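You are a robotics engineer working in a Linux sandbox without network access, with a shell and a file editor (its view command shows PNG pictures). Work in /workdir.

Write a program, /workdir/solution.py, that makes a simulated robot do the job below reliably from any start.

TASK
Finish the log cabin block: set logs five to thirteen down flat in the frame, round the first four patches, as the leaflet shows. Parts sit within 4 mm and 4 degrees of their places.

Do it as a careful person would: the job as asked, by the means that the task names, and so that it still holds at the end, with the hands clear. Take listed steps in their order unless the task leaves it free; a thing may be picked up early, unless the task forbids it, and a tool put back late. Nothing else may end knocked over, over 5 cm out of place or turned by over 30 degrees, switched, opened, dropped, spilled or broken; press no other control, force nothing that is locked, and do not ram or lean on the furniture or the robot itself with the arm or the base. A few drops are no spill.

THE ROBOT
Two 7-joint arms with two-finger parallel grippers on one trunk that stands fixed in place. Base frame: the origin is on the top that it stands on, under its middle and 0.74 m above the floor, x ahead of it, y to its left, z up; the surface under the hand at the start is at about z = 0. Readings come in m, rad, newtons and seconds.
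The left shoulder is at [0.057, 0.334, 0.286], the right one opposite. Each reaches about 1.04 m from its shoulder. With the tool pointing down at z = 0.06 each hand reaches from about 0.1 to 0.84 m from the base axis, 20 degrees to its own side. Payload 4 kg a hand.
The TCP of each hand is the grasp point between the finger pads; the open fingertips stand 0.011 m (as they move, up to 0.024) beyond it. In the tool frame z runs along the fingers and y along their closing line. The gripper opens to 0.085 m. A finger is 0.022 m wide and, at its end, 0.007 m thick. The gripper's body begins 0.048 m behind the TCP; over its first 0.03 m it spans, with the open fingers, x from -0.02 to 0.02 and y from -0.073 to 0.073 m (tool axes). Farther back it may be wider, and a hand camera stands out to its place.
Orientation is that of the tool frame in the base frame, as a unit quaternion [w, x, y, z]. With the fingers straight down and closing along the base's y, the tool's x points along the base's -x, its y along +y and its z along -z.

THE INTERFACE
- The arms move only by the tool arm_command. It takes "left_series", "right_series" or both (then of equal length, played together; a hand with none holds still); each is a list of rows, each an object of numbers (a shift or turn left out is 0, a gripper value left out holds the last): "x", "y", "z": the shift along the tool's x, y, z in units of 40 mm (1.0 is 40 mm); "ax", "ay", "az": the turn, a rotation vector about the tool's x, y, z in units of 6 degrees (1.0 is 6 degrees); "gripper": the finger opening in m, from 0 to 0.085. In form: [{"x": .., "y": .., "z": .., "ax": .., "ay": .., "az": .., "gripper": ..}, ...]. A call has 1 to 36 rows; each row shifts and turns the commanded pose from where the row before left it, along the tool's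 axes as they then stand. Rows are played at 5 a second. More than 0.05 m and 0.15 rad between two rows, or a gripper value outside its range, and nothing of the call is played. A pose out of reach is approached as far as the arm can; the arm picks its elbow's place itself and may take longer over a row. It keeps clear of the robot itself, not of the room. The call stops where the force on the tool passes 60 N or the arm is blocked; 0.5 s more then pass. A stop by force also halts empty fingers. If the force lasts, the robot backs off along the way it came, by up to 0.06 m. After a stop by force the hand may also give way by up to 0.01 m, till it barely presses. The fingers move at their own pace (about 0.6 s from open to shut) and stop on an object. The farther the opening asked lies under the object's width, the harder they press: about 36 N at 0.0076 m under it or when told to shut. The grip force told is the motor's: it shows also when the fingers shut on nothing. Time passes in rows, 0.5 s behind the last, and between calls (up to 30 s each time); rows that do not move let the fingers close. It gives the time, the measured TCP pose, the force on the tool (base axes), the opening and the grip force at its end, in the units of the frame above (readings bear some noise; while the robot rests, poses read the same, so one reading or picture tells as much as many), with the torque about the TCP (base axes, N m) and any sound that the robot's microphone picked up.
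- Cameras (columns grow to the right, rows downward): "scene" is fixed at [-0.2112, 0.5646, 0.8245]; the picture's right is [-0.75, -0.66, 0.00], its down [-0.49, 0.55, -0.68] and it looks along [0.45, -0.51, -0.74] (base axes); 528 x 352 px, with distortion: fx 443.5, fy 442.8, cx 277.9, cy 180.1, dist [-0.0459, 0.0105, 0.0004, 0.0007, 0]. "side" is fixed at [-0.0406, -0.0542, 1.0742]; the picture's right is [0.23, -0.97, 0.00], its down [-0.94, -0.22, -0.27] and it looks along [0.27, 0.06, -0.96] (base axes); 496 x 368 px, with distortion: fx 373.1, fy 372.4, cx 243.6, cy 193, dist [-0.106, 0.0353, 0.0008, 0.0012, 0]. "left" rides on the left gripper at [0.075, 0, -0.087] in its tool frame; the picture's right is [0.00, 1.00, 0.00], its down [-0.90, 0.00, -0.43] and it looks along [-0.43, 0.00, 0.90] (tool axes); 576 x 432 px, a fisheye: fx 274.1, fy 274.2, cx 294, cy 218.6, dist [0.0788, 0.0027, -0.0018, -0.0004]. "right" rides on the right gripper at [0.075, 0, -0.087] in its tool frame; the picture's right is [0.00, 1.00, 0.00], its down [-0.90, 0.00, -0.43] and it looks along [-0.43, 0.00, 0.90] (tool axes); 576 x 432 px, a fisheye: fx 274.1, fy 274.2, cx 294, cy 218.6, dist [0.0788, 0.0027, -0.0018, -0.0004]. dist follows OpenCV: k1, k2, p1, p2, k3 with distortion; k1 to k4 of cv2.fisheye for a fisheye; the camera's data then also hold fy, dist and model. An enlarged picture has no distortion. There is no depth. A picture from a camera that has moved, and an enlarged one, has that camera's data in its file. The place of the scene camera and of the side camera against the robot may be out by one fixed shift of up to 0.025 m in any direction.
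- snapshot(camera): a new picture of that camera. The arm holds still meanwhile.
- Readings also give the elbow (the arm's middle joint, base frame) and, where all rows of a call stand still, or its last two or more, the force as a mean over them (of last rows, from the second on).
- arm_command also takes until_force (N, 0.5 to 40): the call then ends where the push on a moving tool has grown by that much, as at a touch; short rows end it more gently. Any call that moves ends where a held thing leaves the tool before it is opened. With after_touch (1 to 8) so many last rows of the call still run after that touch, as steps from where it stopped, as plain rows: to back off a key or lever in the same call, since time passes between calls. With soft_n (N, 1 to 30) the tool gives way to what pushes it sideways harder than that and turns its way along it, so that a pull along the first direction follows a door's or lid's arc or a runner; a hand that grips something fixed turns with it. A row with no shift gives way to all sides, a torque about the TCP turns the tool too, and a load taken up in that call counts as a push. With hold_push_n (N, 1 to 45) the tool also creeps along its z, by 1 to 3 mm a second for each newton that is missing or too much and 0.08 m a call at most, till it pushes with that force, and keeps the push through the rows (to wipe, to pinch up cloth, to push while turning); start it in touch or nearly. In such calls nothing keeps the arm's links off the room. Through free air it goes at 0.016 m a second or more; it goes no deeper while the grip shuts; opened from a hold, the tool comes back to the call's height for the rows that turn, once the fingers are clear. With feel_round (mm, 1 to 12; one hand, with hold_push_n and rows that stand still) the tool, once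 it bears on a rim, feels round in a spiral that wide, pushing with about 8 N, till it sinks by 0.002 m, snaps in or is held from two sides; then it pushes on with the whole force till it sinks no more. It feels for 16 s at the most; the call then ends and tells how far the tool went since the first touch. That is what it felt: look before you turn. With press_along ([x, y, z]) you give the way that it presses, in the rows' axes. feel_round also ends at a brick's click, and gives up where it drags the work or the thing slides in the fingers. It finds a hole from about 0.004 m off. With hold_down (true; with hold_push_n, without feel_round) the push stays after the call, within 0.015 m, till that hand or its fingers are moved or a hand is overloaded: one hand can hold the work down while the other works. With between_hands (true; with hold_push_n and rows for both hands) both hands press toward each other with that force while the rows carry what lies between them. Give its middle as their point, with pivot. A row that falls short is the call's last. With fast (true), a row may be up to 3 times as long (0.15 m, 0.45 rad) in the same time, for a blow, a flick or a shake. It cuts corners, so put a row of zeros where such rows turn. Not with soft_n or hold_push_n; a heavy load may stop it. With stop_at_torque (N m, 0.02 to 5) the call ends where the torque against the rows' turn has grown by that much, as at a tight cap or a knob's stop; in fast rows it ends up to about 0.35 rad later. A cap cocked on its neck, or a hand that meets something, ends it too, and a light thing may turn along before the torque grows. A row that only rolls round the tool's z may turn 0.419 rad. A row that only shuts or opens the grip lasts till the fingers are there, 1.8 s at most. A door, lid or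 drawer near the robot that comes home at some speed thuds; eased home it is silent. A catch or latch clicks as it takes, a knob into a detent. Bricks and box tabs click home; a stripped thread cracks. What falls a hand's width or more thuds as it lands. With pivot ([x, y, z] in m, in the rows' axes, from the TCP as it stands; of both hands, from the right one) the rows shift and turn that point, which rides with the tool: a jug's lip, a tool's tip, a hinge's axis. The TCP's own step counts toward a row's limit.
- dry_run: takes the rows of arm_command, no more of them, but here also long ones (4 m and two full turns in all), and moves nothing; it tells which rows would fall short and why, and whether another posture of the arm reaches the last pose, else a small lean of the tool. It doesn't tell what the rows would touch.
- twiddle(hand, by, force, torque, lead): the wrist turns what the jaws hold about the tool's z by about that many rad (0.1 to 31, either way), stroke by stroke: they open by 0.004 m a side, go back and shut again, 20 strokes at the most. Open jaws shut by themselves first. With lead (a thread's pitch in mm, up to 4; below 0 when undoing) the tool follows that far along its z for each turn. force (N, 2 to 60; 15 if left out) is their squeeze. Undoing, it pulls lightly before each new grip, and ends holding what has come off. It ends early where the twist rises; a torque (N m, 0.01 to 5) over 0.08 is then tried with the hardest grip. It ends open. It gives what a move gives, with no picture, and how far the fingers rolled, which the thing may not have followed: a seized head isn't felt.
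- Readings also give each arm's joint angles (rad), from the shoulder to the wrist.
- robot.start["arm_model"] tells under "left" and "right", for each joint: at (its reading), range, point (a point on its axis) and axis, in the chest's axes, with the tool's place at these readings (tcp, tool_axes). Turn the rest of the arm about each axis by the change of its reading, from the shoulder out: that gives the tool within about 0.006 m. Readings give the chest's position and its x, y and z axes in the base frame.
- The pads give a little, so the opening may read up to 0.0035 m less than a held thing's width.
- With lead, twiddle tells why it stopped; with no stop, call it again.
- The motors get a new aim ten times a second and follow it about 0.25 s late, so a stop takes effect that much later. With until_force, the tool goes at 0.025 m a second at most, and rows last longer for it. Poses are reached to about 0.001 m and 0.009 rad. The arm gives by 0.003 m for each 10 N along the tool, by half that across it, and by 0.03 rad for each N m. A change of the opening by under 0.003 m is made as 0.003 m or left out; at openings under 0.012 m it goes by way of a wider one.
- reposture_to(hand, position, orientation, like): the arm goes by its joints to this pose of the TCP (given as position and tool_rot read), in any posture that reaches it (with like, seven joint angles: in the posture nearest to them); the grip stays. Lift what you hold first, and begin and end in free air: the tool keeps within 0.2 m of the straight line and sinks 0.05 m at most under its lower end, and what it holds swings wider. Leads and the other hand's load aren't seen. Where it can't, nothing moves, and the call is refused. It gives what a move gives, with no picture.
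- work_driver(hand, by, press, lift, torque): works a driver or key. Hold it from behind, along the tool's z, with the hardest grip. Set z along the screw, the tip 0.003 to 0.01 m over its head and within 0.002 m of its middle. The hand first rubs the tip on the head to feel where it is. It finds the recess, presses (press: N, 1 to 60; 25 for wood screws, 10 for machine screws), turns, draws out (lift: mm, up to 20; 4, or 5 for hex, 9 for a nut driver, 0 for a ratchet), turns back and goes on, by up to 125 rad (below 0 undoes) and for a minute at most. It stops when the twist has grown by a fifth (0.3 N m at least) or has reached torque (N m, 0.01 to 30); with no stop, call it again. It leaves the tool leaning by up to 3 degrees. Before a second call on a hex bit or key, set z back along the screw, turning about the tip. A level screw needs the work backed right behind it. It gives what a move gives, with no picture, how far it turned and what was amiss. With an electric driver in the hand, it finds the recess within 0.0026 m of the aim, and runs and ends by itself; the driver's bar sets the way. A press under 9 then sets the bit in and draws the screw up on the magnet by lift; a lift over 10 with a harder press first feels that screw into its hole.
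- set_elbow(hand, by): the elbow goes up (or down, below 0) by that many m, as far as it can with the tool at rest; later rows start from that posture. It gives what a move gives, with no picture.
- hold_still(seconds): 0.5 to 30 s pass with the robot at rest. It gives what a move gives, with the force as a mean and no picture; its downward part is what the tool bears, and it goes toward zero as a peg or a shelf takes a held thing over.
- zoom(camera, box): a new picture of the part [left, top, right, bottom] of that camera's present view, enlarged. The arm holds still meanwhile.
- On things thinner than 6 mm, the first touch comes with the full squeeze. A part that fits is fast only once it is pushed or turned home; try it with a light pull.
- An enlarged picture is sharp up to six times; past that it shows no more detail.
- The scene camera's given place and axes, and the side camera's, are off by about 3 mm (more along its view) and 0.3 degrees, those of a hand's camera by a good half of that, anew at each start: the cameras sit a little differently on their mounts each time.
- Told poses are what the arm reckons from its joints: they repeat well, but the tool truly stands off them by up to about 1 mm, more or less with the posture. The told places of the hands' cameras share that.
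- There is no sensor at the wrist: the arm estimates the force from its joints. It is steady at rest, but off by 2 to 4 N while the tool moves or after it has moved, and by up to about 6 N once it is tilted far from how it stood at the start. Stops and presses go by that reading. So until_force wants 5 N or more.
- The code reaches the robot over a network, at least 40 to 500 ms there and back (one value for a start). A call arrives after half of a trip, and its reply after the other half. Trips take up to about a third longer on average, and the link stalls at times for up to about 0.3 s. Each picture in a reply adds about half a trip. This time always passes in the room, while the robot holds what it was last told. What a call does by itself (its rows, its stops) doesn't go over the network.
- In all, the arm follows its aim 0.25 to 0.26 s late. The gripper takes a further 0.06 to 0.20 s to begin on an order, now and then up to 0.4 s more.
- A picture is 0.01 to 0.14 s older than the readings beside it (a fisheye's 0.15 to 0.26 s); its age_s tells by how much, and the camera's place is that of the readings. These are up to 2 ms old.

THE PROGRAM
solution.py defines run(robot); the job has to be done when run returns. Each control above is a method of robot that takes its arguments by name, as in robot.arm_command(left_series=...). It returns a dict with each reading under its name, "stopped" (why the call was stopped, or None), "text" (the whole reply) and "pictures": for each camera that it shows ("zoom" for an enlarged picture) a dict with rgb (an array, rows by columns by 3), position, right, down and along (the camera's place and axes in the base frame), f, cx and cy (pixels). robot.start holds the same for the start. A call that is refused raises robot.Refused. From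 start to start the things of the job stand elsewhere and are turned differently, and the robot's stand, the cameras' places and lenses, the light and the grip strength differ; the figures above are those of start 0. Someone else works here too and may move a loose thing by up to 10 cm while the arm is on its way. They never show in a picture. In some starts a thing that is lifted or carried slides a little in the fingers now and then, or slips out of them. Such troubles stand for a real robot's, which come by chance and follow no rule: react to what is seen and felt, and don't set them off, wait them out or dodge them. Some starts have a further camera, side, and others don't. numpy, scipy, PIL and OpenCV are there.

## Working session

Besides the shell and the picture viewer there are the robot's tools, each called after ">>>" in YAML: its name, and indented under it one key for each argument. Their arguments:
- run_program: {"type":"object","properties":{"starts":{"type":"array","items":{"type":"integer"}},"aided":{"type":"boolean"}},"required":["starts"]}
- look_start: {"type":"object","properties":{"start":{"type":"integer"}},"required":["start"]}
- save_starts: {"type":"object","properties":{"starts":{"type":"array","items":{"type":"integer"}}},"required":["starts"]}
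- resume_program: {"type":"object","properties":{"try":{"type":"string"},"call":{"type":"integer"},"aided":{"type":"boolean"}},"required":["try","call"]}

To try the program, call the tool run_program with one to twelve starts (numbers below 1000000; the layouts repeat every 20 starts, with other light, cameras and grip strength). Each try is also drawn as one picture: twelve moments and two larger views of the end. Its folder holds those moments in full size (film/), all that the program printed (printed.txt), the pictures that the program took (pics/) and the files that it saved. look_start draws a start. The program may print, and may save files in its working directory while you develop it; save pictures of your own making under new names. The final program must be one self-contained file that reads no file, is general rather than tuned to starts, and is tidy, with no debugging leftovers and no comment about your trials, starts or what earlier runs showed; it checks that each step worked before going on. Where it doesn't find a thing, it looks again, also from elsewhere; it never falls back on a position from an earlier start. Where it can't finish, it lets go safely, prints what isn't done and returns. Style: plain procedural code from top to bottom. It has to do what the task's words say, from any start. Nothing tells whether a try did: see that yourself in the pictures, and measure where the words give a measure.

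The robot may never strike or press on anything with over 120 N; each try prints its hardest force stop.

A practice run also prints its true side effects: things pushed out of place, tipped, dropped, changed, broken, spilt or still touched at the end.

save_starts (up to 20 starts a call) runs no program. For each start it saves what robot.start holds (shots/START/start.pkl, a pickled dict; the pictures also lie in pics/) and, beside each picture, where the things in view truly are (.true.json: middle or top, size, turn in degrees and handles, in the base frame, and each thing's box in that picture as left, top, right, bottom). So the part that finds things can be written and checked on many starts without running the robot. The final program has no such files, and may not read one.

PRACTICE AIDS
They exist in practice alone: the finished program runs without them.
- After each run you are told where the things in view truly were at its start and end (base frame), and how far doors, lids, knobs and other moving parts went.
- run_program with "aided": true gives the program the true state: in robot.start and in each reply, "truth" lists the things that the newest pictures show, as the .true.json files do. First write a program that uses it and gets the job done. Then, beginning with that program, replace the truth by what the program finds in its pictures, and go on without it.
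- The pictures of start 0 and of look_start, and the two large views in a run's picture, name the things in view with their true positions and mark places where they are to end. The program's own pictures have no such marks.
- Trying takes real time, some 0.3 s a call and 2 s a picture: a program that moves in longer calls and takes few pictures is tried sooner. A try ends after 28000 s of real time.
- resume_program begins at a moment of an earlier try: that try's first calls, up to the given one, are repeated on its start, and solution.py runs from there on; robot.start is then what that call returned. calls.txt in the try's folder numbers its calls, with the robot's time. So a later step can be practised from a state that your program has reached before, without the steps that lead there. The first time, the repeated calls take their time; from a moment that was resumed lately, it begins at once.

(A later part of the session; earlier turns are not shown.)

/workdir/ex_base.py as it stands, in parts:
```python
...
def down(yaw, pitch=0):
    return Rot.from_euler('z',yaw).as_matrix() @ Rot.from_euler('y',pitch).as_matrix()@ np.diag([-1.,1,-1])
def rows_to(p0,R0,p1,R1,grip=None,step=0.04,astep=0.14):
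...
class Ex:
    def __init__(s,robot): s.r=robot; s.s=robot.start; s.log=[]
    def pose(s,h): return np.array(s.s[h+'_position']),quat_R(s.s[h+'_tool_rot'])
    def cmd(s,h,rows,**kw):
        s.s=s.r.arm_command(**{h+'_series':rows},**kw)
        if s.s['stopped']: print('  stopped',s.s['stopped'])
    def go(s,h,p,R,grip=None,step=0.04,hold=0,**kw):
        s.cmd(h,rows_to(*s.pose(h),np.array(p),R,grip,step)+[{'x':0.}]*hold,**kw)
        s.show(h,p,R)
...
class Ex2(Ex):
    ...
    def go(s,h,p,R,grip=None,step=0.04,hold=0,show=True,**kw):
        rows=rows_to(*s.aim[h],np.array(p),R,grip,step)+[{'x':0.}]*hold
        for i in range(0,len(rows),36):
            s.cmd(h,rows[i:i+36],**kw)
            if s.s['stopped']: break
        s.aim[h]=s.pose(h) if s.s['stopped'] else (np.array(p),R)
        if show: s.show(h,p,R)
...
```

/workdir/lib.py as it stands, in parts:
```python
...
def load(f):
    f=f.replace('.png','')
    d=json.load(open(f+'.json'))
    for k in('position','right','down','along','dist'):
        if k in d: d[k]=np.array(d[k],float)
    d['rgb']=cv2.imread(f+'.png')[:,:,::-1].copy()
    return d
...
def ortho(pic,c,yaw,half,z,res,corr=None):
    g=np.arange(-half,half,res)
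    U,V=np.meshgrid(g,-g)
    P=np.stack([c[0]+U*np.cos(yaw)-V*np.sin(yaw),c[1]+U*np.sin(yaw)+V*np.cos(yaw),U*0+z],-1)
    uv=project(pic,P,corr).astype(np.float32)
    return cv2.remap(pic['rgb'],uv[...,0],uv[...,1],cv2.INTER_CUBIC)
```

>>> run_program:
  starts: [0]
  aided: true

```text
start 0: the program ran to its end; ended at 104 s after 89 calls; force stops 0; side effects: none; picture: runs/005_start0/film.png
truly, at the start (base frame, m): block frame middle [0.314, 0.064, 0.017], turned -88.0 degrees; pale flowered log middle [0.225, 0.366, 0.016], turned -88.0 degrees; dark striped log middle [0.287, 0.374, 0.016], turned -91.0 degrees; dotted log middle [0.349, 0.366, 0.016], turned -89.0 degrees; pale striped log middle [0.412, 0.338, 0.016], turned -85.0 degrees; checked log middle [0.475, 0.412, 0.016], turned 97.0 degrees; flowered log middle [0.194, -0.281, 0.016], turned 105.0 degrees; pale dotted log middle [0.292, -0.276, 0.016], turned -76.0 degrees; dark leafy log middle [0.354, -0.267, 0.016], turned -74.0 degrees; plain log middle [0.412, -0.243, 0.016], turned -77.0 degrees; log cabin leaflet middle [0.633, 0.015, 0.133], turned -90.0 degrees; blue log tray middle [0.349, 0.37, 0.006], turned -90.0 degrees; teal log tray middle [0.323, -0.272, 0.006], turned -75.0 degrees
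truly, at the end (base frame, m): block frame middle [0.314, 0.064, 0.017], turned -88.0 degrees; pale flowered log middle [0.225, 0.366, 0.016], turned -88.0 degrees; dark striped log middle [0.287, 0.374, 0.016], turned -91.0 degrees; dotted log middle [0.333, 0.313, 0.016], turned -90.0 degrees; pale striped log middle [0.412, 0.338, 0.016], turned -85.0 degrees; checked log middle [0.475, 0.412, 0.016], turned 97.0 degrees; flowered log middle [0.194, -0.281, 0.016], turned 105.0 degrees; pale dotted log middle [0.247, 0.062, 0.026], turned -88.0 degrees; dark leafy log middle [0.354, -0.267, 0.016], turned -74.0 degrees; plain log middle [0.412, -0.243, 0.016], turned -77.0 degrees; teal log tray middle [0.323, -0.272, 0.006], turned -75.0 degrees; log cabin leaflet middle [0.633, 0.015, 0.133], turned -90.0 degrees
ze': [0.133, 0.031, 0.016], 'yaw': -88.0, 'tilt': 0, 'foot_top_z': [0.008, 0.024]} {'name': 'block frame', 'centre': [0.314, 0.064, 0.017], 'size': [0.263, 0.263, 0.034], 'yaw': -88.0, 'tilt': 0, 'foot_top_z': [0.0, 0.034]}
left t 84.7 p [0.2472 0.1956 0.1907] err mm [-48.0508  66.0256 132.3   ] mrad [  4.3 -14.2 670.4] F [-1.3, 0.9, 0.4] w 0.0423 0.0
left t 85.9 p [0.2452 0.1954 0.2152] err mm [-50.0125  64.8264  75.2   ] mrad [  4.3 -14.2 670.4] F [-0.7, 0.6, -0.4] w 0.0423 0.0
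  placed {'name': 'pale flowered log', 'centre': [0.225, 0.366, 0.016], 'size': [0.133, 0.031, 0.016], 'yaw': -88.0, 'tilt': 0, 'foot_top_z': [0.008, 0.024]} want [0.2952 0.1306 0.    ]
left t 88.4 p [0.2237 0.2614 0.2336] err mm [-251.3 -150.6  113.6] mrad [  13.6   -6.5 -911.5] F [-2.1, 0.2, 0.3] w 0.0504 0.0
left t 89.4 p [0.2237 0.2614 0.2336] err mm [-251.3 -150.6  191.2] mrad [  13.6   -6.5 -911.5] F [-2.1, 0.1, 0.3] w 0.0504 0.1
left t 91.3 p [0.2237 0.2614 0.2336] err mm [-251.3 -150.6  191.2] mrad [  13.6   -6.5 -911.5] F [-2.0, 0.2, 0.3] w 0.0205 0.0
left t 92.5 p [0.2235 0.2617 0.2603] err mm [-251.5 -150.3  180.3] mrad [  13.6   -6.5 -911.5] F [-0.8, 0.1, -1.7] w 0.0205 0.1
  held {'name': 'checked log', 'centre': [0.475, 0.412, 0.016], 'size': [0.133, 0.031, 0.016], 'yaw': 97.0, 'tilt': 0, 'foot_top_z': [0.008, 0.024]}
left t 95.4 p [-0.0934  0.1327  0.257 ] err mm [-476.0914   49.6179  177.    ] mrad [  10.3   -4.2 -911.1] F [0.2, -0.5, -0.7] w 0.0205 0.1
left t 97.0 p [-0.0929  0.1329  0.2354] err mm [-475.5914   49.8179  177.    ] mrad [  11.8   -2.7 -911.1] F [-1.7, 1.0, 2.1] w 0.0205 0.1
left t 98.8 p [-0.0954  0.1359  0.2353] err mm [-474.0944   52.9708  176.9   ] mrad [  11.8   -2.7 -911.1] F [-1.2, 0.4, 1.5] w 0.0205 0.0
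  pressed {'name': 'checked log', 'centre': [0.475, 0.412, 0.016], 'size': [0.133, 0.031, 0.016], 'yaw': 97.0, 'tilt': 0, 'foot_top_z': [0.008, 0.024]} {'name': 'block frame', 'centre': [0.314, 0.064, 0.017], 'size': [0.263, 0.263, 0.034], 'yaw': -88.0, 'tilt': 0, 'foot_top_z': [0.0, 0.034]}
left t 100.5 p [-0.0954  0.1358  0.2353] err mm [-474.0944   52.8708  176.9   ] mrad [  11.8   -2.7 -911.1] F [-1.1, 0.5, 1.4] w 0.0423 0.1
left t 102.3 p [-0.095   0.1345  0.3169] err mm [-474.6936   51.5325  176.9   ] mrad [   8.8    0.2 -911.1] F [-0.9, 0.4, -1.6] w 0.0423 0.0
  placed {'name': 'checked log', 'centre': [0.475, 0.412, 0.016], 'size': [0.133, 0.031, 0.016], 'yaw': 97.0, 'tilt': 0, 'foot_top_z': [0.008, 0.024]} want [0.3797 0.083  0.    ]
```

```bash
cd /workdir; head -48 runs/005_start0/printed.txt | sed "s/'size': \[[^]]*\], //g; s/'name': //g" | cut -c1-210
```

```text
right t 4.4 p [ 0.5204 -0.3005  0.0322] err mm [ 0.4 -0.5  0.2] mrad [-2.  0.  2.] F [-1.0, 0.7, -0.3] w 0.0 28.7
  stopped stopped in row 22 (right hand): the force on the tool changed by as much as was asked; the commanded pose now lies on the row's line, as far along as the tool got
right t 9.4 p [ 0.52   -0.3008  0.0237] err mm [ 0.  -0.8  8.7] mrad [-2.  0.  2.] F [-0.1, -0.3, 1.2] w 0.0 29.4
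right t 10.5 p [ 0.5203 -0.3007  0.0237] err mm [0.3 0.1 0. ] mrad [-2.  0.  2.] F [0.2, -0.2, 0.8] w 0.0 28.3
right t 13.7 p [ 0.5199 -0.2994  0.032 ] err mm [-0.1  0.6  0. ] mrad [ 4. -2.  0.] F [1.3, -0.1, 1.0] w 0.0308 0.0
  stopped stopped in row 25 (right hand): the force on the tool changed by as much as was asked; the commanded pose now lies on the row's line, as far along as the tool got
right t 19.2 p [ 0.5203 -0.2991  0.0236] err mm [0.3 0.9 8.6] mrad [2. 0. 0.] F [1.0, -0.3, 1.2] w 0.0308 0.2
right t 20.4 p [ 0.5206 -0.2991  0.0236] err mm [0.3 0.  0. ] mrad [ 4. -2.  0.] F [1.3, -0.3, 0.8] w 0.0308 0.1
right t 23.6 p [ 0.5196 -0.3007  0.0315] err mm [-0.4 -0.7 -0.5] mrad [ 4. -2.  0.] F [0.6, -0.3, -0.5] w 0.0449 0.0
  stopped stopped in row 25 (right hand): the force on the tool changed by as much as was asked; the commanded pose now lies on the row's line, as far along as the tool got
right t 29.2 p [ 0.5204 -0.3002  0.0217] err mm [ 0.4 -0.2  6.7] mrad [ 2. -2.  0.] F [0.5, -0.8, 1.6] w 0.0449 0.1
right t 30.3 p [ 0.5204 -0.3002  0.0217] err mm [0. 0. 0.] mrad [ 4. -2.  0.] F [0.5, -1.0, 1.3] w 0.0449 0.1
left t 34.9 p [0.3554 0.3605 0.1313] err mm [ 6.4 -5.5 11.3] mrad [-4.2 -4.3 98.6] F [-1.0, 0.4, 0.0] w 0.0504 0.1
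left t 36.5 p [0.3544 0.3592 0.0642] err mm [ 5.4 -6.8 21.8] mrad [  4.3  -1.4 101.4] F [-0.9, 1.4, -1.4] w 0.0504 0.1
left t 38.5 p [0.3543 0.3592 0.0639] err mm [ 5.3 -6.8 21.5] mrad [  5.7  -2.8 101.4] F [-1.0, 1.4, -1.5] w 0.0205 0.1
left t 39.6 p [0.3542 0.3581 0.1021] err mm [ 5.2 -7.9 22.1] mrad [ 5.7 -5.6 98.6] F [-1.3, -0.4, -0.9] w 0.0205 0.1
  held {'dotted log', 'centre': [0.333, 0.313, 0.016], 'yaw': -90.0, 'tilt': 0, 'foot_top_z': [0.008, 0.024]}
left t 40.8 p [0.3526 0.3194 0.1012] err mm [ 37.5016 292.7423  21.2   ] mrad [  -1.9  -15.4 1484.5] F [-1.0, 3.0, 0.5] w 0.0205 0.2
left t 43.1 p [0.3518 0.319  0.0802] err mm [ 36.7016 292.3423  21.8   ] mrad [  -1.9  -13.2 1484.5] F [-0.8, 0.9, 0.5] w 0.0205 0.0
left t 45.6 p [0.3484 0.3199 0.0796] err mm [ 33.4544 289.2452  21.2   ] mrad [  -1.9  -13.2 1484.5] F [-0.4, 1.6, -1.0] w 0.0205 0.0
  pressed {'dotted log', 'centre': [0.333, 0.313, 0.016], 'yaw': -90.0, 'tilt': 0, 'foot_top_z': [0.008, 0.024]} {'block frame', 'centre': [0.314, 0.064, 0.017], 'yaw': -88.0, 'tilt': 0, 'foot_top_z': [0.0, 0.0
left t 47.4 p [0.3485 0.3199 0.0796] err mm [ 33.5544 289.2452  21.2   ] mrad [  -1.9  -13.2 1484.5] F [-0.4, 1.6, -0.9] w 0.0423 0.1
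left t 49.2 p [0.3488 0.319  0.1622] err mm [ 33.8162 289.3445  22.2   ] mrad [  -4.1  -15.5 1484.5] F [-1.1, 0.4, -0.4] w 0.0423 0.0
  placed {'dotted log', 'centre': [0.333, 0.313, 0.016], 'yaw': -90.0, 'tilt': 0, 'foot_top_z': [0.008, 0.024]} want [0.315  0.0297 0.    ]
right t 53.8 p [ 0.2914 -0.2753  0.1208] err mm [-0.6  0.7  0.8] mrad [-5.6 -0.7 -1.8] F [1.2, 0.4, 0.2] w 0.0499 0.1
right t 55.6 p [ 0.2911 -0.2756  0.0427] err mm [-0.9  0.4  0.3] mrad [-2.8 -0.3 -0.5] F [0.0, -0.3, 0.7] w 0.0499 0.1
right t 57.4 p [ 0.2912 -0.2756  0.043 ] err mm [-0.8  0.4  0.6] mrad [-2.8 -0.3 -0.5] F [0.6, 0.1, 0.9] w 0.0308 35.1
right t 58.5 p [ 0.291  -0.2752  0.081 ] err mm [-1.   0.8  1. ] mrad [-5.6 -0.7 -0.5] F [-0.3, -0.2, 0.0] w 0.0308 35.3
  held {'pale dotted log', 'centre': [0.291, -0.276, 0.054], 'yaw': -76.0, 'tilt': 0, 'foot_top_z': [0.046, 0.062]}
right t 61.3 p [0.2436 0.0625 0.0798] err mm [-0.4009  0.6337 -0.2   ] mrad [ 0.   0.  -1.5] F [0.1, -1.0, 0.5] w 0.0308 34.9
right t 62.9 p [0.244  0.0627 0.0582] err mm [-0.0009  0.8337 -0.2   ] mrad [ 0.   0.  -1.5] F [0.3, -0.1, 1.3] w 0.0308 35.2
right t 64.4 p [0.2478 0.0623 0.0579] err mm [-0.198   0.2809 -0.5   ] mrad [ 0.   0.  -1.5] F [0.0, -1.3, 0.8] w 0.0308 35.1
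  pressed {'pale dotted log', 'centre': [0.247, 0.061, 0.031], 'yaw': -88.0, 'tilt': 0, 'foot_top_z': [0.023, 0.039]} {'block frame', 'centre': [0.314, 0.064, 0.017], 'yaw': -88.0, 'tilt': 0, 'foot_top_z': [0.0
right t 66.0 p [0.2478 0.0624 0.058 ] err mm [-0.198   0.3809 -0.4   ] mrad [ 0.   0.  -1.5] F [0.0, -1.2, 1.0] w 0.0421 0.1
right t 67.8 p [0.2473 0.0628 0.1404] err mm [0.3013 0.8191 0.4   ] mrad [ 1.4 -1.4 -1.5] F [1.0, -0.1, 0.0] w 0.0421 0.0
  placed {'pale dotted log', 'centre': [0.247, 0.062, 0.026], 'yaw': -88.0, 'tilt': 0, 'foot_top_z': [0.018, 0.034]} want [0.247 0.062 0.   ]
left t 72.3 p [0.1884 0.34   0.1864] err mm [-36.6 -26.   66.4] mrad [  8.7 -11.2  82.6] F [-0.1, 1.1, -1.4] w 0.0504 0.0
left t 73.7 p [0.1898 0.3403 0.1763] err mm [-35.2 -25.7 133.9] mrad [ 7.2 -9.8 82.6] F [-1.3, 0.4, -0.2] w 0.0504 0.0
left t 75.6 p [0.1897 0.3403 0.1762] err mm [-35.3 -25.7 133.8] mrad [  8.7 -11.2  82.6] F [-1.3, 0.4, -0.1] w 0.0205 0.0
left t 77.4 p [0.1894 0.3395 0.2139] err mm [-35.6 -26.5 133.9] mrad [ 7.1 -4.1 81.1] F [-1.9, -0.6, 0.4] w 0.0205 0.1
  held {'pale flowered log', 'centre': [0.225, 0.366, 0.016], 'yaw': -88.0, 'tilt': 0, 'foot_top_z': [0.008, 0.024]}
left t 79.8 p [0.2444 0.1977 0.2127] err mm [-50.6979  64.1286 132.7   ] mrad [  6.3 -10.1 668.5] F [-0.9, 0.7, -0.9] w 0.0205 0.1
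left t 81.3 p [0.2446 0.1982 0.1917] err mm [-50.4979  64.6286 133.3   ] mrad [  4.3 -14.2 670.4] F [-0.6, 1.0, 0.5] w 0.0205 0.1
left t 82.9 p [0.2472 0.1956 0.1906] err mm [-48.0508  66.0256 132.2   ] mrad [  4.3 -14.2 670.4] F [-1.3, 0.8, 0.4] w 0.0205 0.1
  pressed {'pale flowered log', 'centre': [0.225, 0.366, 0.016], 'yaw': -88.0, 'tilt': 0, 'foot_top_z': [0.008, 0.024]} {'block frame', 'centre': [0.314, 0.064, 0.017], 'yaw': -88.0, 'tilt': 0, 'foot_top_z': [0
left t 84.7 p [0.2472 0.1956 0.1907] err mm [-48.0508  66.0256 132.3   ] mrad [  4.3 -14.2 670.4] F [-1.3, 0.9, 0.4] w 0.0423 0.0
left t 85.9 p [0.2452 0.1954 0.2152] err mm [-50.0125  64.8264  75.2   ] mrad [  4.3 -14.2 670.4] F [-0.7, 0.6, -0.4] w 0.0423 0.0
  placed {'pale flowered log', 'centre': [0.225, 0.366, 0.016], 'yaw': -88.0, 'tilt': 0, 'foot_top_z': [0.008, 0.024]} want [0.2952 0.1306 0.    ]
```

```bash
cd /workdir; cat > mont.py <<'E'
import cv2,numpy as np,sys
out,cols,scale=sys.argv[1],int(sys.argv[2]),float(sys.argv[3])
ims=[]
for f in sys.argv[4:]:
    im=cv2.imread(f); im=cv2.resize(im,None,fx=scale,fy=scale,interpolation=cv2.INTER_AREA if scale<1 else cv2.INTER_CUBIC)
    cv2.putText(im,f.split('/')[-1][:-4] if 'shots' not in f else f.split('/')[1],(4,14),0,.5,(0,255,255),1); ims.append(im)
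H=max(i.shape[0] for i in ims);W=max(i.shape[1] for i in ims)
ims=[cv2.copyMakeBorder(i,0,H-i.shape[0],0,W-i.shape[1],0) for i in ims]
while len(ims)%cols: ims.append(ims[0]*0)
cv2.imwrite(out,np.vstack([np.hstack(ims[i:i+cols]) for i in range(0,len(ims),cols)]))
E
ls runs/005_start0/pics/*.png | wc -l; F=($(ls runs/005_start0/pics/*.png | grep -v 000_)); python3 mont.py v/a.png 3 1 ${F[0]} ${F[@]:9:8}
```

```text
40
```

View /workdir/v/a.png

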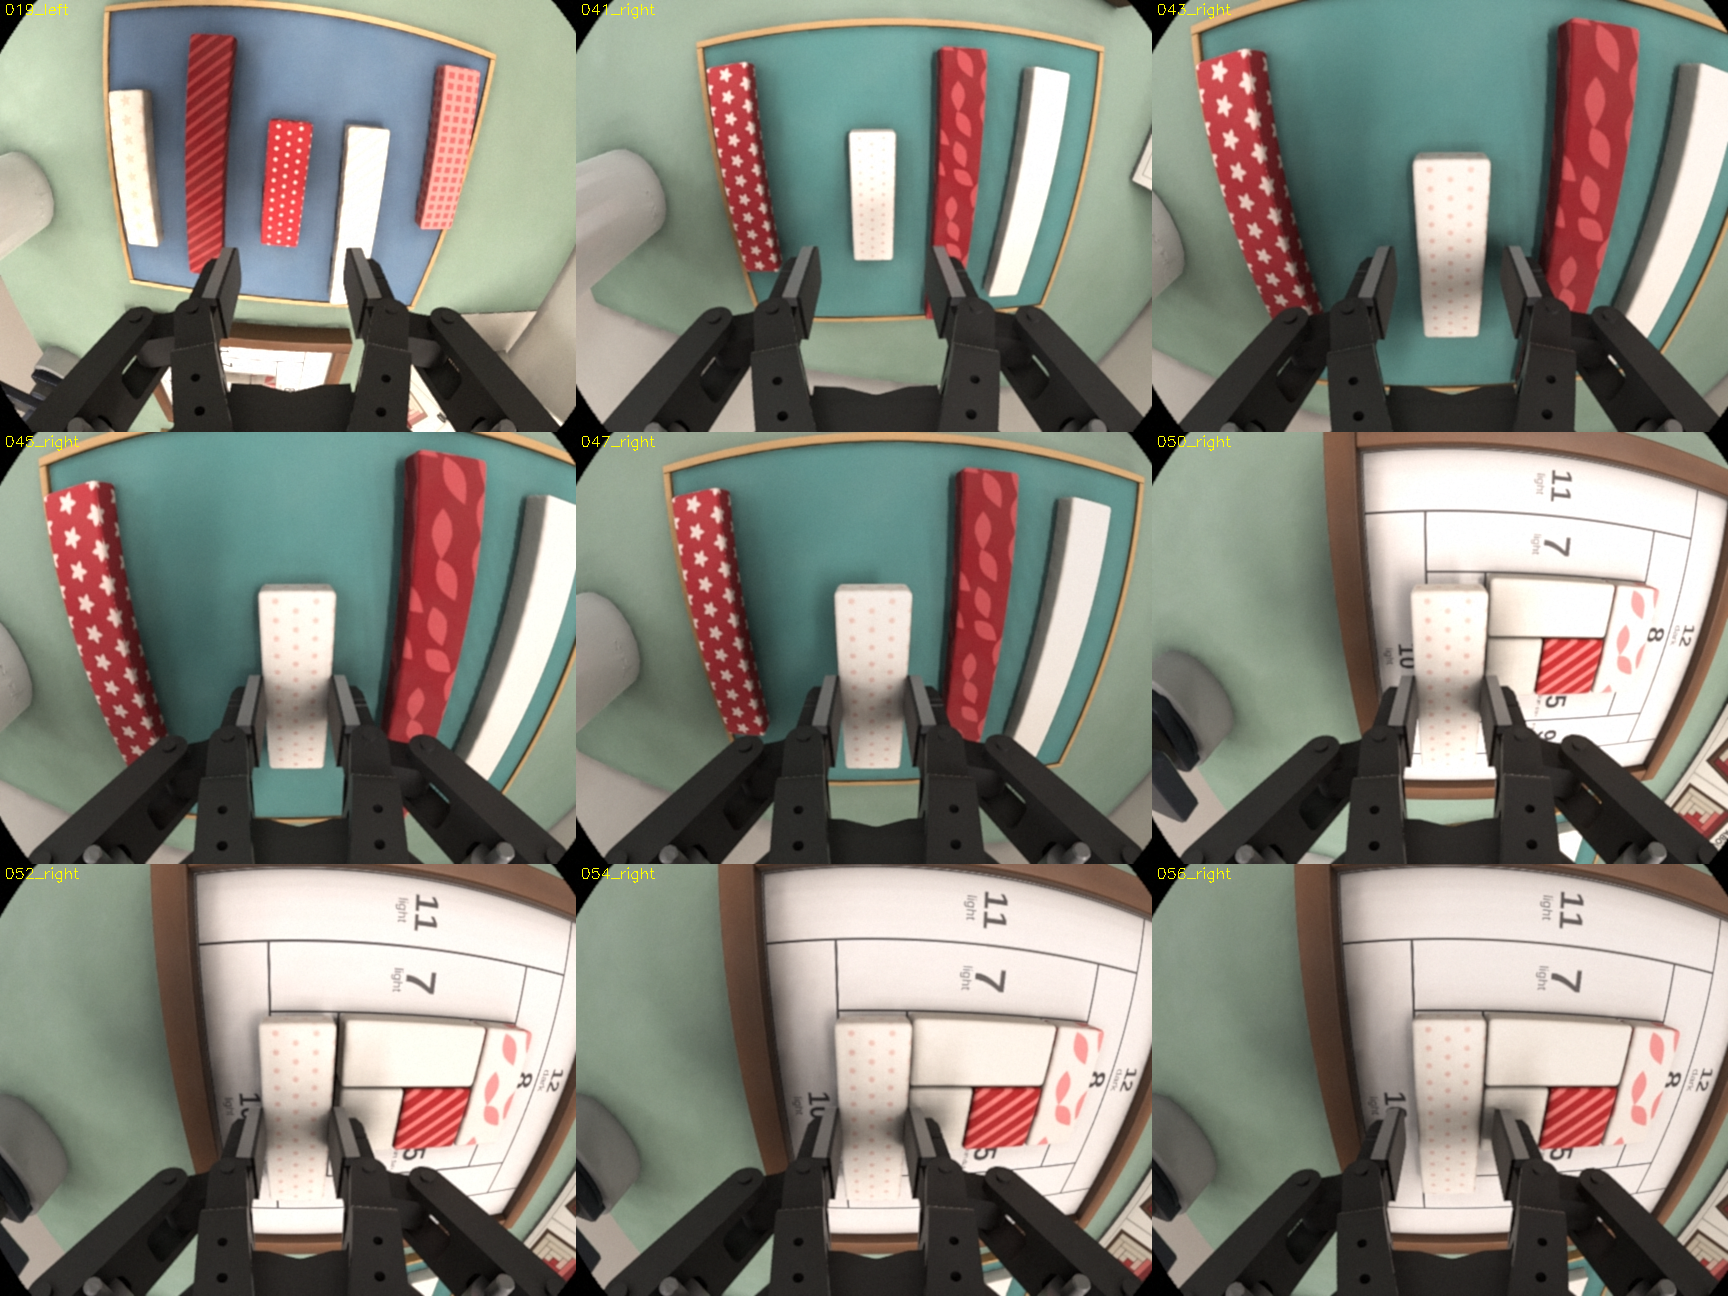

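```bash
cd /workdir; cat > t.py <<'E'
from lib import *
ims=[]
for s,cam in((3,'side'),(9,'side'),(12,'side'),(3,'scene'),(9,'scene'),(12,'scene')):
    p=load(f'shots/{s}/pics/000_{cam}')
    im=ortho(p,(0.3,0),-np.pi/2,0.9,0.0,0.003).copy()
    for k in range(-9,10):
        c=int(300+k*0.1/0.003); col=(255,255,0) if k==0 else (90,90,255)
        cv2.line(im,(c,0),(c,600),col,1); cv2.line(im,(0,c),(600,c),col,1)
        cv2.putText(im,f'{-k/10:.1f}',(c-12,12),0,.35,(255,0,0)); cv2.putText(im,f'{0.3-k/10:.1f}',(0,c),0,.35,(255,0,0))
    ims.append(im)
cv2.imwrite('v/a.png',np.vstack([np.hstack(ims[:3]),np.hstack(ims[3:])])[:,:,::-1])
for s in range(20): print(s,load(f'shots/{s}/pics/000_scene')['position'],load(f'shots/{s}/pics/000_side')['position'])
E
python3 t.py
cat ex_base.py > solution.py; python3 - >> solution.py <<'E'
import json,glob,numpy as np
L=[]
for s in range(20):
    th={}
    for f in glob.glob(f'shots/{s}/pics/*.true.json'):
        for t in json.load(open(f))['things']: th[t['name']]=t
    for n,t in th.items():
        if n.endswith(' log'):
            c=t['centre']; d=np.hypot(c[0]-0.06,abs(c[1])-0.33)
            if d<0.245: L.append((s,n,c[0],c[1],t['yaw'],round(float(d),3)))
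print('LOGS=',L)
E
cat >> solution.py <<'E'
def run(robot):
    e=Ex2(robot)
    e.go('left',[0.33,0.52,0.35],down(1.0))
    e.go('right',[0.33,-0.42,0.35],down(-1.0))
    out=[]
    for s,n,x,y,yaw,d in LOGS:
        res=[]
        for h,sg in(('left',1),('right',-1)):
            for k in (0,1):
                psi=(sg*np.radians(yaw))%np.pi+k*np.pi
                if psi>5.3: psi-=2*np.pi
                p0,R0=e.aim[h]; R=down(sg*psi); Rm=down(sg*(psi+1)/2)
                pm=np.array([0.32,(y+p0[1])/2,0.25]); p1=np.array([x,y,0.14]); p2=np.array([x,y,0.04])
                rows=rows_to(p0,R0,pm,Rm,step=9,astep=9)+rows_to(pm,Rm,p1,R,step=9,astep=9)+rows_to(p1,R,p2,R,step=9,astep=9)
                r=robot.dry_run(**{h+'_series':rows})
                res.append(r['text'])
        out.append((s,n,x,y,yaw,d,res))
    pickle.dump(out,open('dry.pkl','wb'))
E
grep -o "([0-9]*, '" solution.py | wc -l
```

```text
0 [-0.2112  0.5646  0.8245] [-0.0406 -0.0542  1.0742]
1 [-0.1955  0.7327  1.0542] [-0.0019 -0.2234  1.0173]
2 [0.1987 0.7904 0.6311] [-0.0401  0.0412  1.0543]
3 [0.2905 0.8784 0.6272] [-0.1303  0.0281  1.0128]
4 [-0.2637  0.7876  1.0455] [ 0.0283 -0.1295  1.0913]
5 [-0.4797  1.1204  1.0584] [ 0.116  -0.0278  1.0606]
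6 [-0.1776  0.711   1.1607] [-0.036   0.0771  1.0403]
7 [-0.6909  0.8225  1.3284] [-0.1251  0.0352  1.4388]
8 [0.2596 0.8107 0.7007] [-0.4946  0.9133  0.6198]
9 [0.2178 0.8925 0.7367] [-0.0139 -0.1395  1.0558]
10 [-0.2427  0.4043  0.7895] [-0.0473 -0.273   1.0677]
11 [0.3276 0.6998 0.7985] [ 0.0093 -0.15    1.0997]
12 [-0.1681  0.3781  0.7955] [ 0.0263 -0.1199  1.0733]
13 [0.3682 0.5367 0.8904] [0.0486 0.0194 1.0833]
14 [0.2444 0.5978 0.7563] [-0.0722 -0.0278  1.0056]
15 [0.3029 0.5998 0.757 ] [-0.6895  1.7443  0.6503]
16 [-0.2961  0.7853  1.0181] [ 0.0907 -0.1521  1.1114]
17 [-0.1411  0.3567  0.9186] [ 0.0793 -0.2785  1.0642]
18 [-0.5573  1.2763  1.5818] [-0.0591  0.2133  1.3402]
19 [0.3056 0.5757 0.8658] [ 0.0787 -0.0132  1.0934]
62
```

View /workdir/v/a.png

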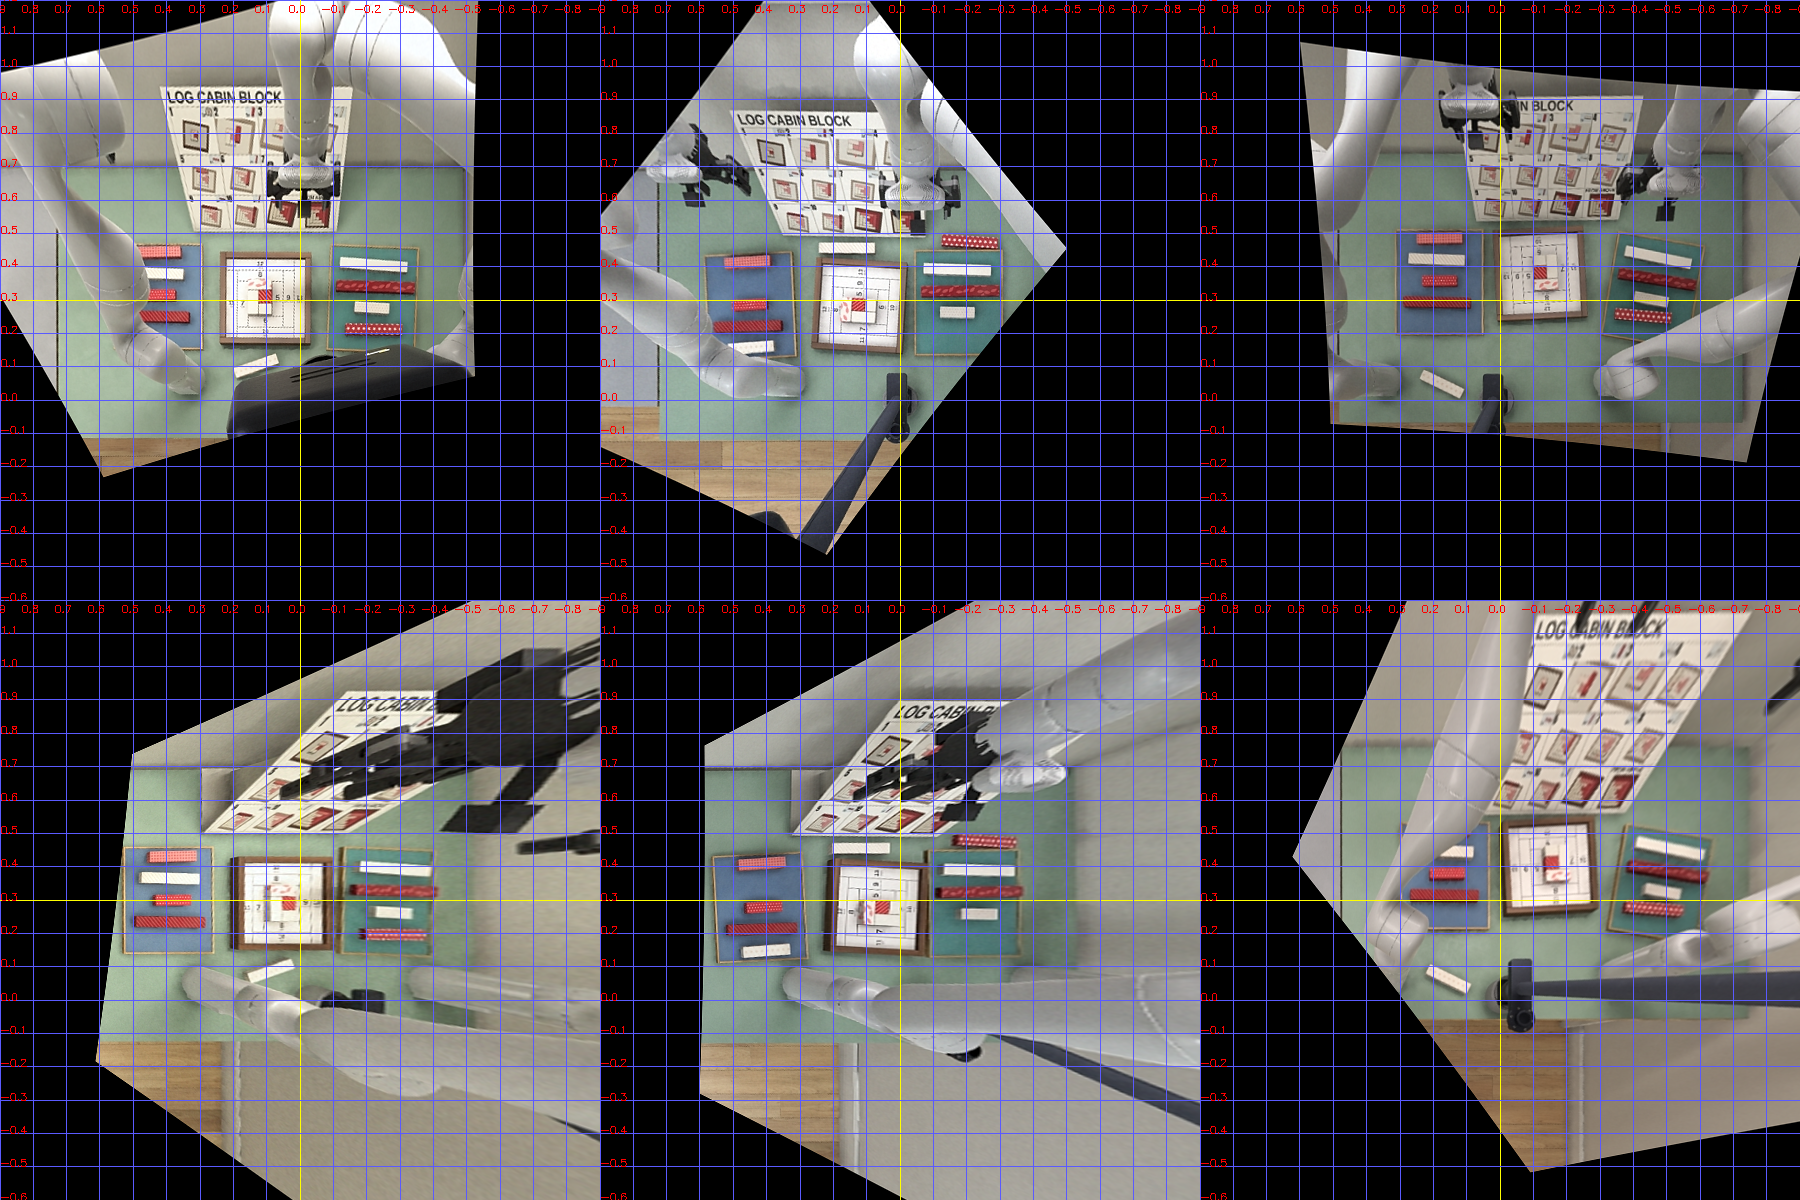

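>>> run_program:
  starts: [0]
  aided: true

```text
start 0: the program ran to its end; ended at 33 s after 250 calls; force stops 0; side effects: none; picture: runs/006_start0/film.png
truly, at the start (base frame, m): block frame middle [0.314, 0.064, 0.017], turned -88.0 degrees; pale flowered log middle [0.225, 0.366, 0.016], turned -88.0 degrees; dark striped log middle [0.287, 0.374, 0.016], turned -91.0 degrees; dotted log middle [0.349, 0.366, 0.016], turned -89.0 degrees; pale striped log middle [0.412, 0.338, 0.016], turned -85.0 degrees; checked log middle [0.475, 0.412, 0.016], turned 97.0 degrees; flowered log middle [0.194, -0.281, 0.016], turned 105.0 degrees; pale dotted log middle [0.292, -0.276, 0.016], turned -76.0 degrees; dark leafy log middle [0.354, -0.267, 0.016], turned -74.0 degrees; plain log middle [0.412, -0.243, 0.016], turned -77.0 degrees; log cabin leaflet middle [0.633, 0.015, 0.133], turned -90.0 degrees; blue log tray middle [0.349, 0.37, 0.006], turned -90.0 degrees; teal log tray middle [0.323, -0.272, 0.006], turned -75.0 degrees
truly, at the end (base frame, m): block frame middle [0.314, 0.064, 0.017], turned -88.0 degrees; pale flowered log middle [0.225, 0.366, 0.016], turned -88.0 degrees; dark striped log middle [0.287, 0.374, 0.016], turned -91.0 degrees; dotted log middle [0.349, 0.366, 0.016], turned -89.0 degrees; pale striped log middle [0.412, 0.338, 0.016], turned -85.0 degrees; checked log middle [0.475, 0.412, 0.016], turned 97.0 degrees; flowered log middle [0.194, -0.281, 0.016], turned 105.0 degrees; pale dotted log middle [0.292, -0.276, 0.016], turned -76.0 degrees; dark leafy log middle [0.354, -0.267, 0.016], turned -74.0 degrees; plain log middle [0.412, -0.243, 0.016], turned -77.0 degrees; teal log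 tray middle [0.323, -0.272, 0.006], turned -75.0 degrees; blue log tray middle [0.349, 0.37, 0.006], turned -90.0 degrees
left t 2.3 p [0.3297 0.5198 0.3505] err mm [-0.3 -0.2  0.5] mrad [-0.8 -2.7  3.3] F [0.0, -0.7, 0.1] w 0.0851 0.1
right t 5.1 p [ 0.3296 -0.4203  0.3501] err mm [-0.4 -0.3  0.1] mrad [ 1.8 -1.   1.1] F [0.5, 1.3, 0.0] w 0.0851 0.1
```

```bash
cd /workdir; python3 -c "
import pickle,re,collections
o=pickle.load(open('dry.pkl','rb'))
seen={}
for s,n,x,y,yaw,d,res in o:
    code=[]
    for t in res:
        k=re.sub(r'-?[0-9.]+','#',t); seen.setdefault(k,(len(seen),t)); code.append('ok' if t.startswith('every') else 'E%d'%seen[k][0])
    if code.count('ok')<3: print(s,n,x,y,yaw,d,code)
for k,(i,t) in seen.items(): print(i,t[:700])
"
```

```text
Traceback (most recent call last):
  File "<string>", line 3, in <module>
    o=pickle.load(open('dry.pkl','rb'))
                  ~~~~^^^^^^^^^^^^^^^^
FileNotFoundError: [Errno 2] No such file or directory: 'dry.pkl'
```

```bash
cd /workdir; ls runs/006_start0 runs/005_start0; python3 -c "
import pickle,re,collections,glob
o=pickle.load(open(glob.glob('runs/006_start0/**/dry.pkl',recursive=True)[0],'rb'))
seen={}
for s,n,x,y,yaw,d,res in o:
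    code=[]
    for t in res:
        k=re.sub(r'-?[0-9.]+','#',t); seen.setdefault(k,(len(seen),t)); code.append('ok' if t.startswith('every') else 'E%d'%seen[k][0])
    if code.count('ok')<3: print(s,n[:-4],x,y,yaw,d,*code)
for k,(i,t) in list(seen.items())[:14]: print(i,t[:600])
print(len(seen))
"
```

```text
runs/005_start0:
calls.txt
film
film.png
log.pkl
pics
printed.txt
solution.py

runs/006_start0:
calls.txt
dry.pkl
film
film.png
pics
printed.txt
solution.py
0 pale flowered 0.225 0.366 -88.0 0.169 E0 E0 ok ok
0 dark striped 0.287 0.374 -91.0 0.231 ok ok E2 E2
0 flowered 0.194 -0.281 105.0 0.143 ok ok E2 E2
1 dark striped 0.256 0.294 -91.0 0.199 E0 E0 ok ok
1 flowered 0.253 -0.343 -86.0 0.193 E3 E3 E4 E4
2 pale flowered 0.082 0.142 -126.0 0.189 E0 E0 ok ok
2 flowered 0.233 -0.369 -71.0 0.177 E3 E3 E4 E4
2 pale dotted 0.3 -0.331 -89.0 0.24 E3 E3 ok ok
3 pale flowered 0.095 0.133 109.0 0.2 E0 E0 ok ok
3 dark striped 0.237 0.424 -91.0 0.2 E0 E0 E2 E2
3 flowered 0.199 -0.209 -91.0 0.184 ok ok E4 E5
4 pale flowered 0.028 0.156 102.0 0.177 E6 E7 ok ok
4 flowered 0.082 -0.152 -100.0 0.179 ok ok E4 E4
5 pale flowered 0.223 0.252 -90.0 0.181 E0 E0 ok ok
5 flowered 0.236 -0.368 81.0 0.18 E3 E3 E4 E4
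6 pale flowered 0.175 0.366 -88.0 0.121 E6 E6 E8 E8
6 dark striped 0.237 0.374 -91.0 0.182 E0 E0 E9 E9
6 dotted 0.299 0.366 -89.0 0.242 ok ok E10 E10
6 flowered 0.19 -0.257 -85.0 0.149 ok ok E2 E2
6 pale dotted 0.251 -0.245 -87.0 0.209 ok ok E4 E5
7 pale flowered 0.086 0.198 -112.0 0.135 E7 E7 E11 ok
7 dark striped 0.237 0.324 -91.0 0.177 E0 E0 ok ok
7 flowered 0.198 -0.331 -89.0 0.138 ok ok E2 E2
7 pale dotted 0.261 -0.324 -91.0 0.201 E12 E12 E4 E4
8 pale flowered 0.134 0.218 71.0 0.134 E6 E6 ok ok
8 dark striped 0.287 0.374 -91.0 0.231 ok ok E2 E2
8 flowered 0.239 -0.241 -88.0 0.2 ok ok E4 E4
9 pale flowered 0.156 0.434 -86.0 0.142 E13 E6 E14 E14
9 dark striped 0.218 0.445 -88.0 0.195 E0 E0 E2 E2
10 pale flowered 0.138 0.172 86.0 0.176 E0 E0 ok ok
10 flowered 0.085 -0.155 75.0 0.177 ok ok E4 E4
11 pale striped 0.143 0.265 89.0 0.105 E6 E6 E15 E16
12 pale flowered 0.049 0.161 -116.0 0.169 E6 E6 ok E17
12 flowered 0.247 -0.427 85.0 0.211 E18 E18 E4 E4
13 pale flowered 0.093 0.206 41.0 0.128 E7 E6 ok ok
13 flowered 0.246 -0.373 -88.0 0.191 E3 E3 E4 E4
14 flowered 0.256 -0.37 -92.0 0.2 E3 E3 E4 E4
15 pale flowered 0.087 0.197 -103.0 0.136 E6 E7 E15 ok
15 flowered 0.236 -0.449 -80.0 0.212 E18 E18 E4 E4
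16 pale flowered 0.211 0.257 -86.0 0.168 E0 E0 ok ok
16 dark striped 0.272 0.268 -89.0 0.221 E0 E19 ok ok
16 flowered 0.233 -0.352 -92.0 0.174 E3 E3 E4 E4
16 pale dotted 0.295 -0.348 -95.0 0.236 E3 E3 ok ok
17 pale flowered 0.164 0.182 78.0 0.181 E0 E0 ok ok
17 checked 0.236 0.267 -93.0 0.187 E0 E0 ok ok
17 flowered 0.245 -0.338 -102.0 0.185 E3 E3 E4 E4
18 pale flowered 0.091 0.187 -108.0 0.146 E6 E6 ok ok
18 flowered 0.246 -0.432 -86.0 0.212 E18 E18 E4 E4
19 pale flowered 0.076 0.168 -123.0 0.163 E6 E6 ok E17
19 dark striped 0.243 0.261 106.0 0.196 E0 E0 ok ok
19 flowered 0.235 -0.387 -81.0 0.184 E18 E18 E4 E4
19 pale dotted 0.295 -0.371 -83.0 0.239 E18 E18 ok ok
0 left hand would fall short: row 3 (row 3: joint 4 at its end (1 is at the shoulder); short by 0.099 m and 0.0 rad; no clear posture reaches the last pose from here; it does with the tool turned by [-0.192, 0.175, 0.0] rad about the base axes)
1 every row is in reach
2 right hand would fall short: row 2, 3 (row 2: joint 4 at its end (1 is at the shoulder); short by 0.025 m and 0.017 rad; no clear posture reaches the last pose from here; it does with the tool turned by [0.262, 0.0, 0.0] rad about the base axes)
3 left hand would fall short: row 2, 3 (row 2: the arm would meet the other arm; short by 0.047 m and 0.035 rad; another posture of the arm reaches the last pose)
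4 right hand would fall short: row 3 (row 3: joint 4 at its end (1 is at the shoulder); short by 0.076 m and 0.0 rad; no clear posture reaches the last pose from here; it does with the tool turned by [-0.017, 0.262, 0.0] rad about the base axes)
5 right hand would fall short: row 3 (row 3: joint 4, 7 at its end (1 is at the shoulder); short by 0.081 m and 0.0 rad; no clear posture reaches the last pose from here; it does with the tool turned by [-0.262, 0.0, 0.0] rad about the base axes)
6 left hand would fall short: row 2, 3 (row 2: joint 4 at its end (1 is at the shoulder); short by 0.079 m and 0.087 rad; no clear posture reaches the last pose from here; it does with the tool turned by [0.262, 0.052, 0.0] rad about the base axes)
7 left hand would fall short: row 2, 3 (row 2: the arm would meet the robot's body; short by 0.112 m and 0.611 rad; no clear posture reaches the last pose from here; it does with the tool turned by [0.262, 0.052, 0.0] rad about the base axes)
8 right hand would fall short: row 2, 3 (row 2: the arm would meet the robot's body; short by 0.054 m and 0.035 rad; no clear posture reaches the last pose from here; it does with the tool turned by [0.349, 0.384, 0.0] rad about the base axes)
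9 right hand would fall short: row 2 (row 2: joint 4 at its end (1 is at the shoulder); short by 0.01 m and 0.0 rad; another posture of the arm reaches the last pose)
10 right hand would fall short: row 2, 3 (row 2: joint 4 at its end (1 is at the shoulder); short by 0.021 m and 0.017 rad; another posture of the arm reaches the last pose)
11 right hand would fall short: row 3 (row 3: the arm would meet the other arm; short by 0.07 m and 0.0 rad; no clear posture reaches the last pose from here; it does with the tool turned by [0.105, 0.244, 0.0] rad about the base axes)
12 left hand would fall short: row 2 (row 2: the arm would meet the other arm; short by 0.031 m and 0.017 rad; another posture of the arm reaches the last pose)
13 left hand would fall short: row 2, 3 (row 2: joint 4, 7 at its end (1 is at the shoulder); short by 0.02 m and 0.035 rad; no clear posture reaches the last pose from here; it does with the tool turned by [-0.524, -0.035, 0.0] rad about the base axes)
20
```

```bash
cd /workdir; cat ex_base.py > solution.py; cat >> solution.py <<'E'
def tool(yaw,pitch=0): return down(yaw)@Rot.from_euler('y',pitch).as_matrix()
def run(robot):
    e=Ex2(robot)
    def sw(h):
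        s=e.s; p,R=e.pose(h); w=p-R[:,2]*0.3097; sh=np.array([0.06,0.33 if h=='left' else -0.33,0.286]); el=np.array(s[h+'_elbow'])
        a=(w-sh)/np.linalg.norm(w-sh); up=np.array([0,0,1.])-a*a[2]; up/=np.linalg.norm(up); side=np.cross(a,up)
        return np.degrees(np.arctan2((el-sh)@side,(el-sh)@up))
    def go(h,p,yaw,pitch=0):
        R=tool(np.radians(yaw),np.radians(pitch))
        e.go(h,p,R,show=False); a,b=e.pose(h)
        print(h[0],p,yaw,pitch,'elb',e.s[h+'_elbow'],'sw %.0f'%sw(h),'q',np.round(e.s[h+'_joint angles'],2).tolist())
        if np.linalg.norm(a-p)>0.003 or Rot.from_matrix(b@R.T).magnitude()>0.02:
            print('   SHORT',[l for l in e.s['text'].split('\n') if ': [' not in l and 'width' not in l and 'grasp' not in l and 'clock' not in l],[k for k in e.s if len(k)>22]); e.aim[h]=(a,b)
    print(sw('left'),sw('right'))
    go('left',[0.35,0.33,0.25],0)
    h='right'
    go(h,[0.35,-0.33,0.25],0)
    go(h,[0.35,-0.33,0.10],-90)
    go(h,[0.35,-0.05,0.10],-90)
    go(h,[0.35,-0.05,0.10],-180)
    go(h,[0.35,-0.33,0.10],-270)
    go(h,[0.35,-0.33,0.10],-180)
    go(h,[0.35,-0.33,0.10],-90)
    go(h,[0.30,-0.21,0.10],-90)
    go(h,[0.20,-0.12,0.10],-90)
    go(h,[0.20,-0.12,0.25],0,-25)
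    go(h,[0.25,-0.25,0.30],0,-25)
    go(h,[0.35,-0.33,0.25],0)
    go(h,[0.235,-0.40,0.10],-90,20)
    go(h,[0.235,-0.30,0.10],-90,-25)
    go(h,[0.35,-0.33,0.25],0)
    e.s=robot.set_elbow(hand=h,by=0.2); print(e.s['text'][-200:],sw(h))
    go(h,[0.35,-0.33,0.10],-90)
    go(h,[0.35,-0.05,0.10],-90)
    go(h,[0.35,-0.33,0.10],-90)
    go(h,[0.35,-0.33,0.25],0)
    go(h,[0.22,-0.33,0.1],0)
    e.cmd(h,[{'z':-1.}]); print(e.pose(h)[0]); e.aim[h]=e.pose(h)
    go(h,[0.35,-0.33,0.25],0)
E
```

```text
(no output)
```

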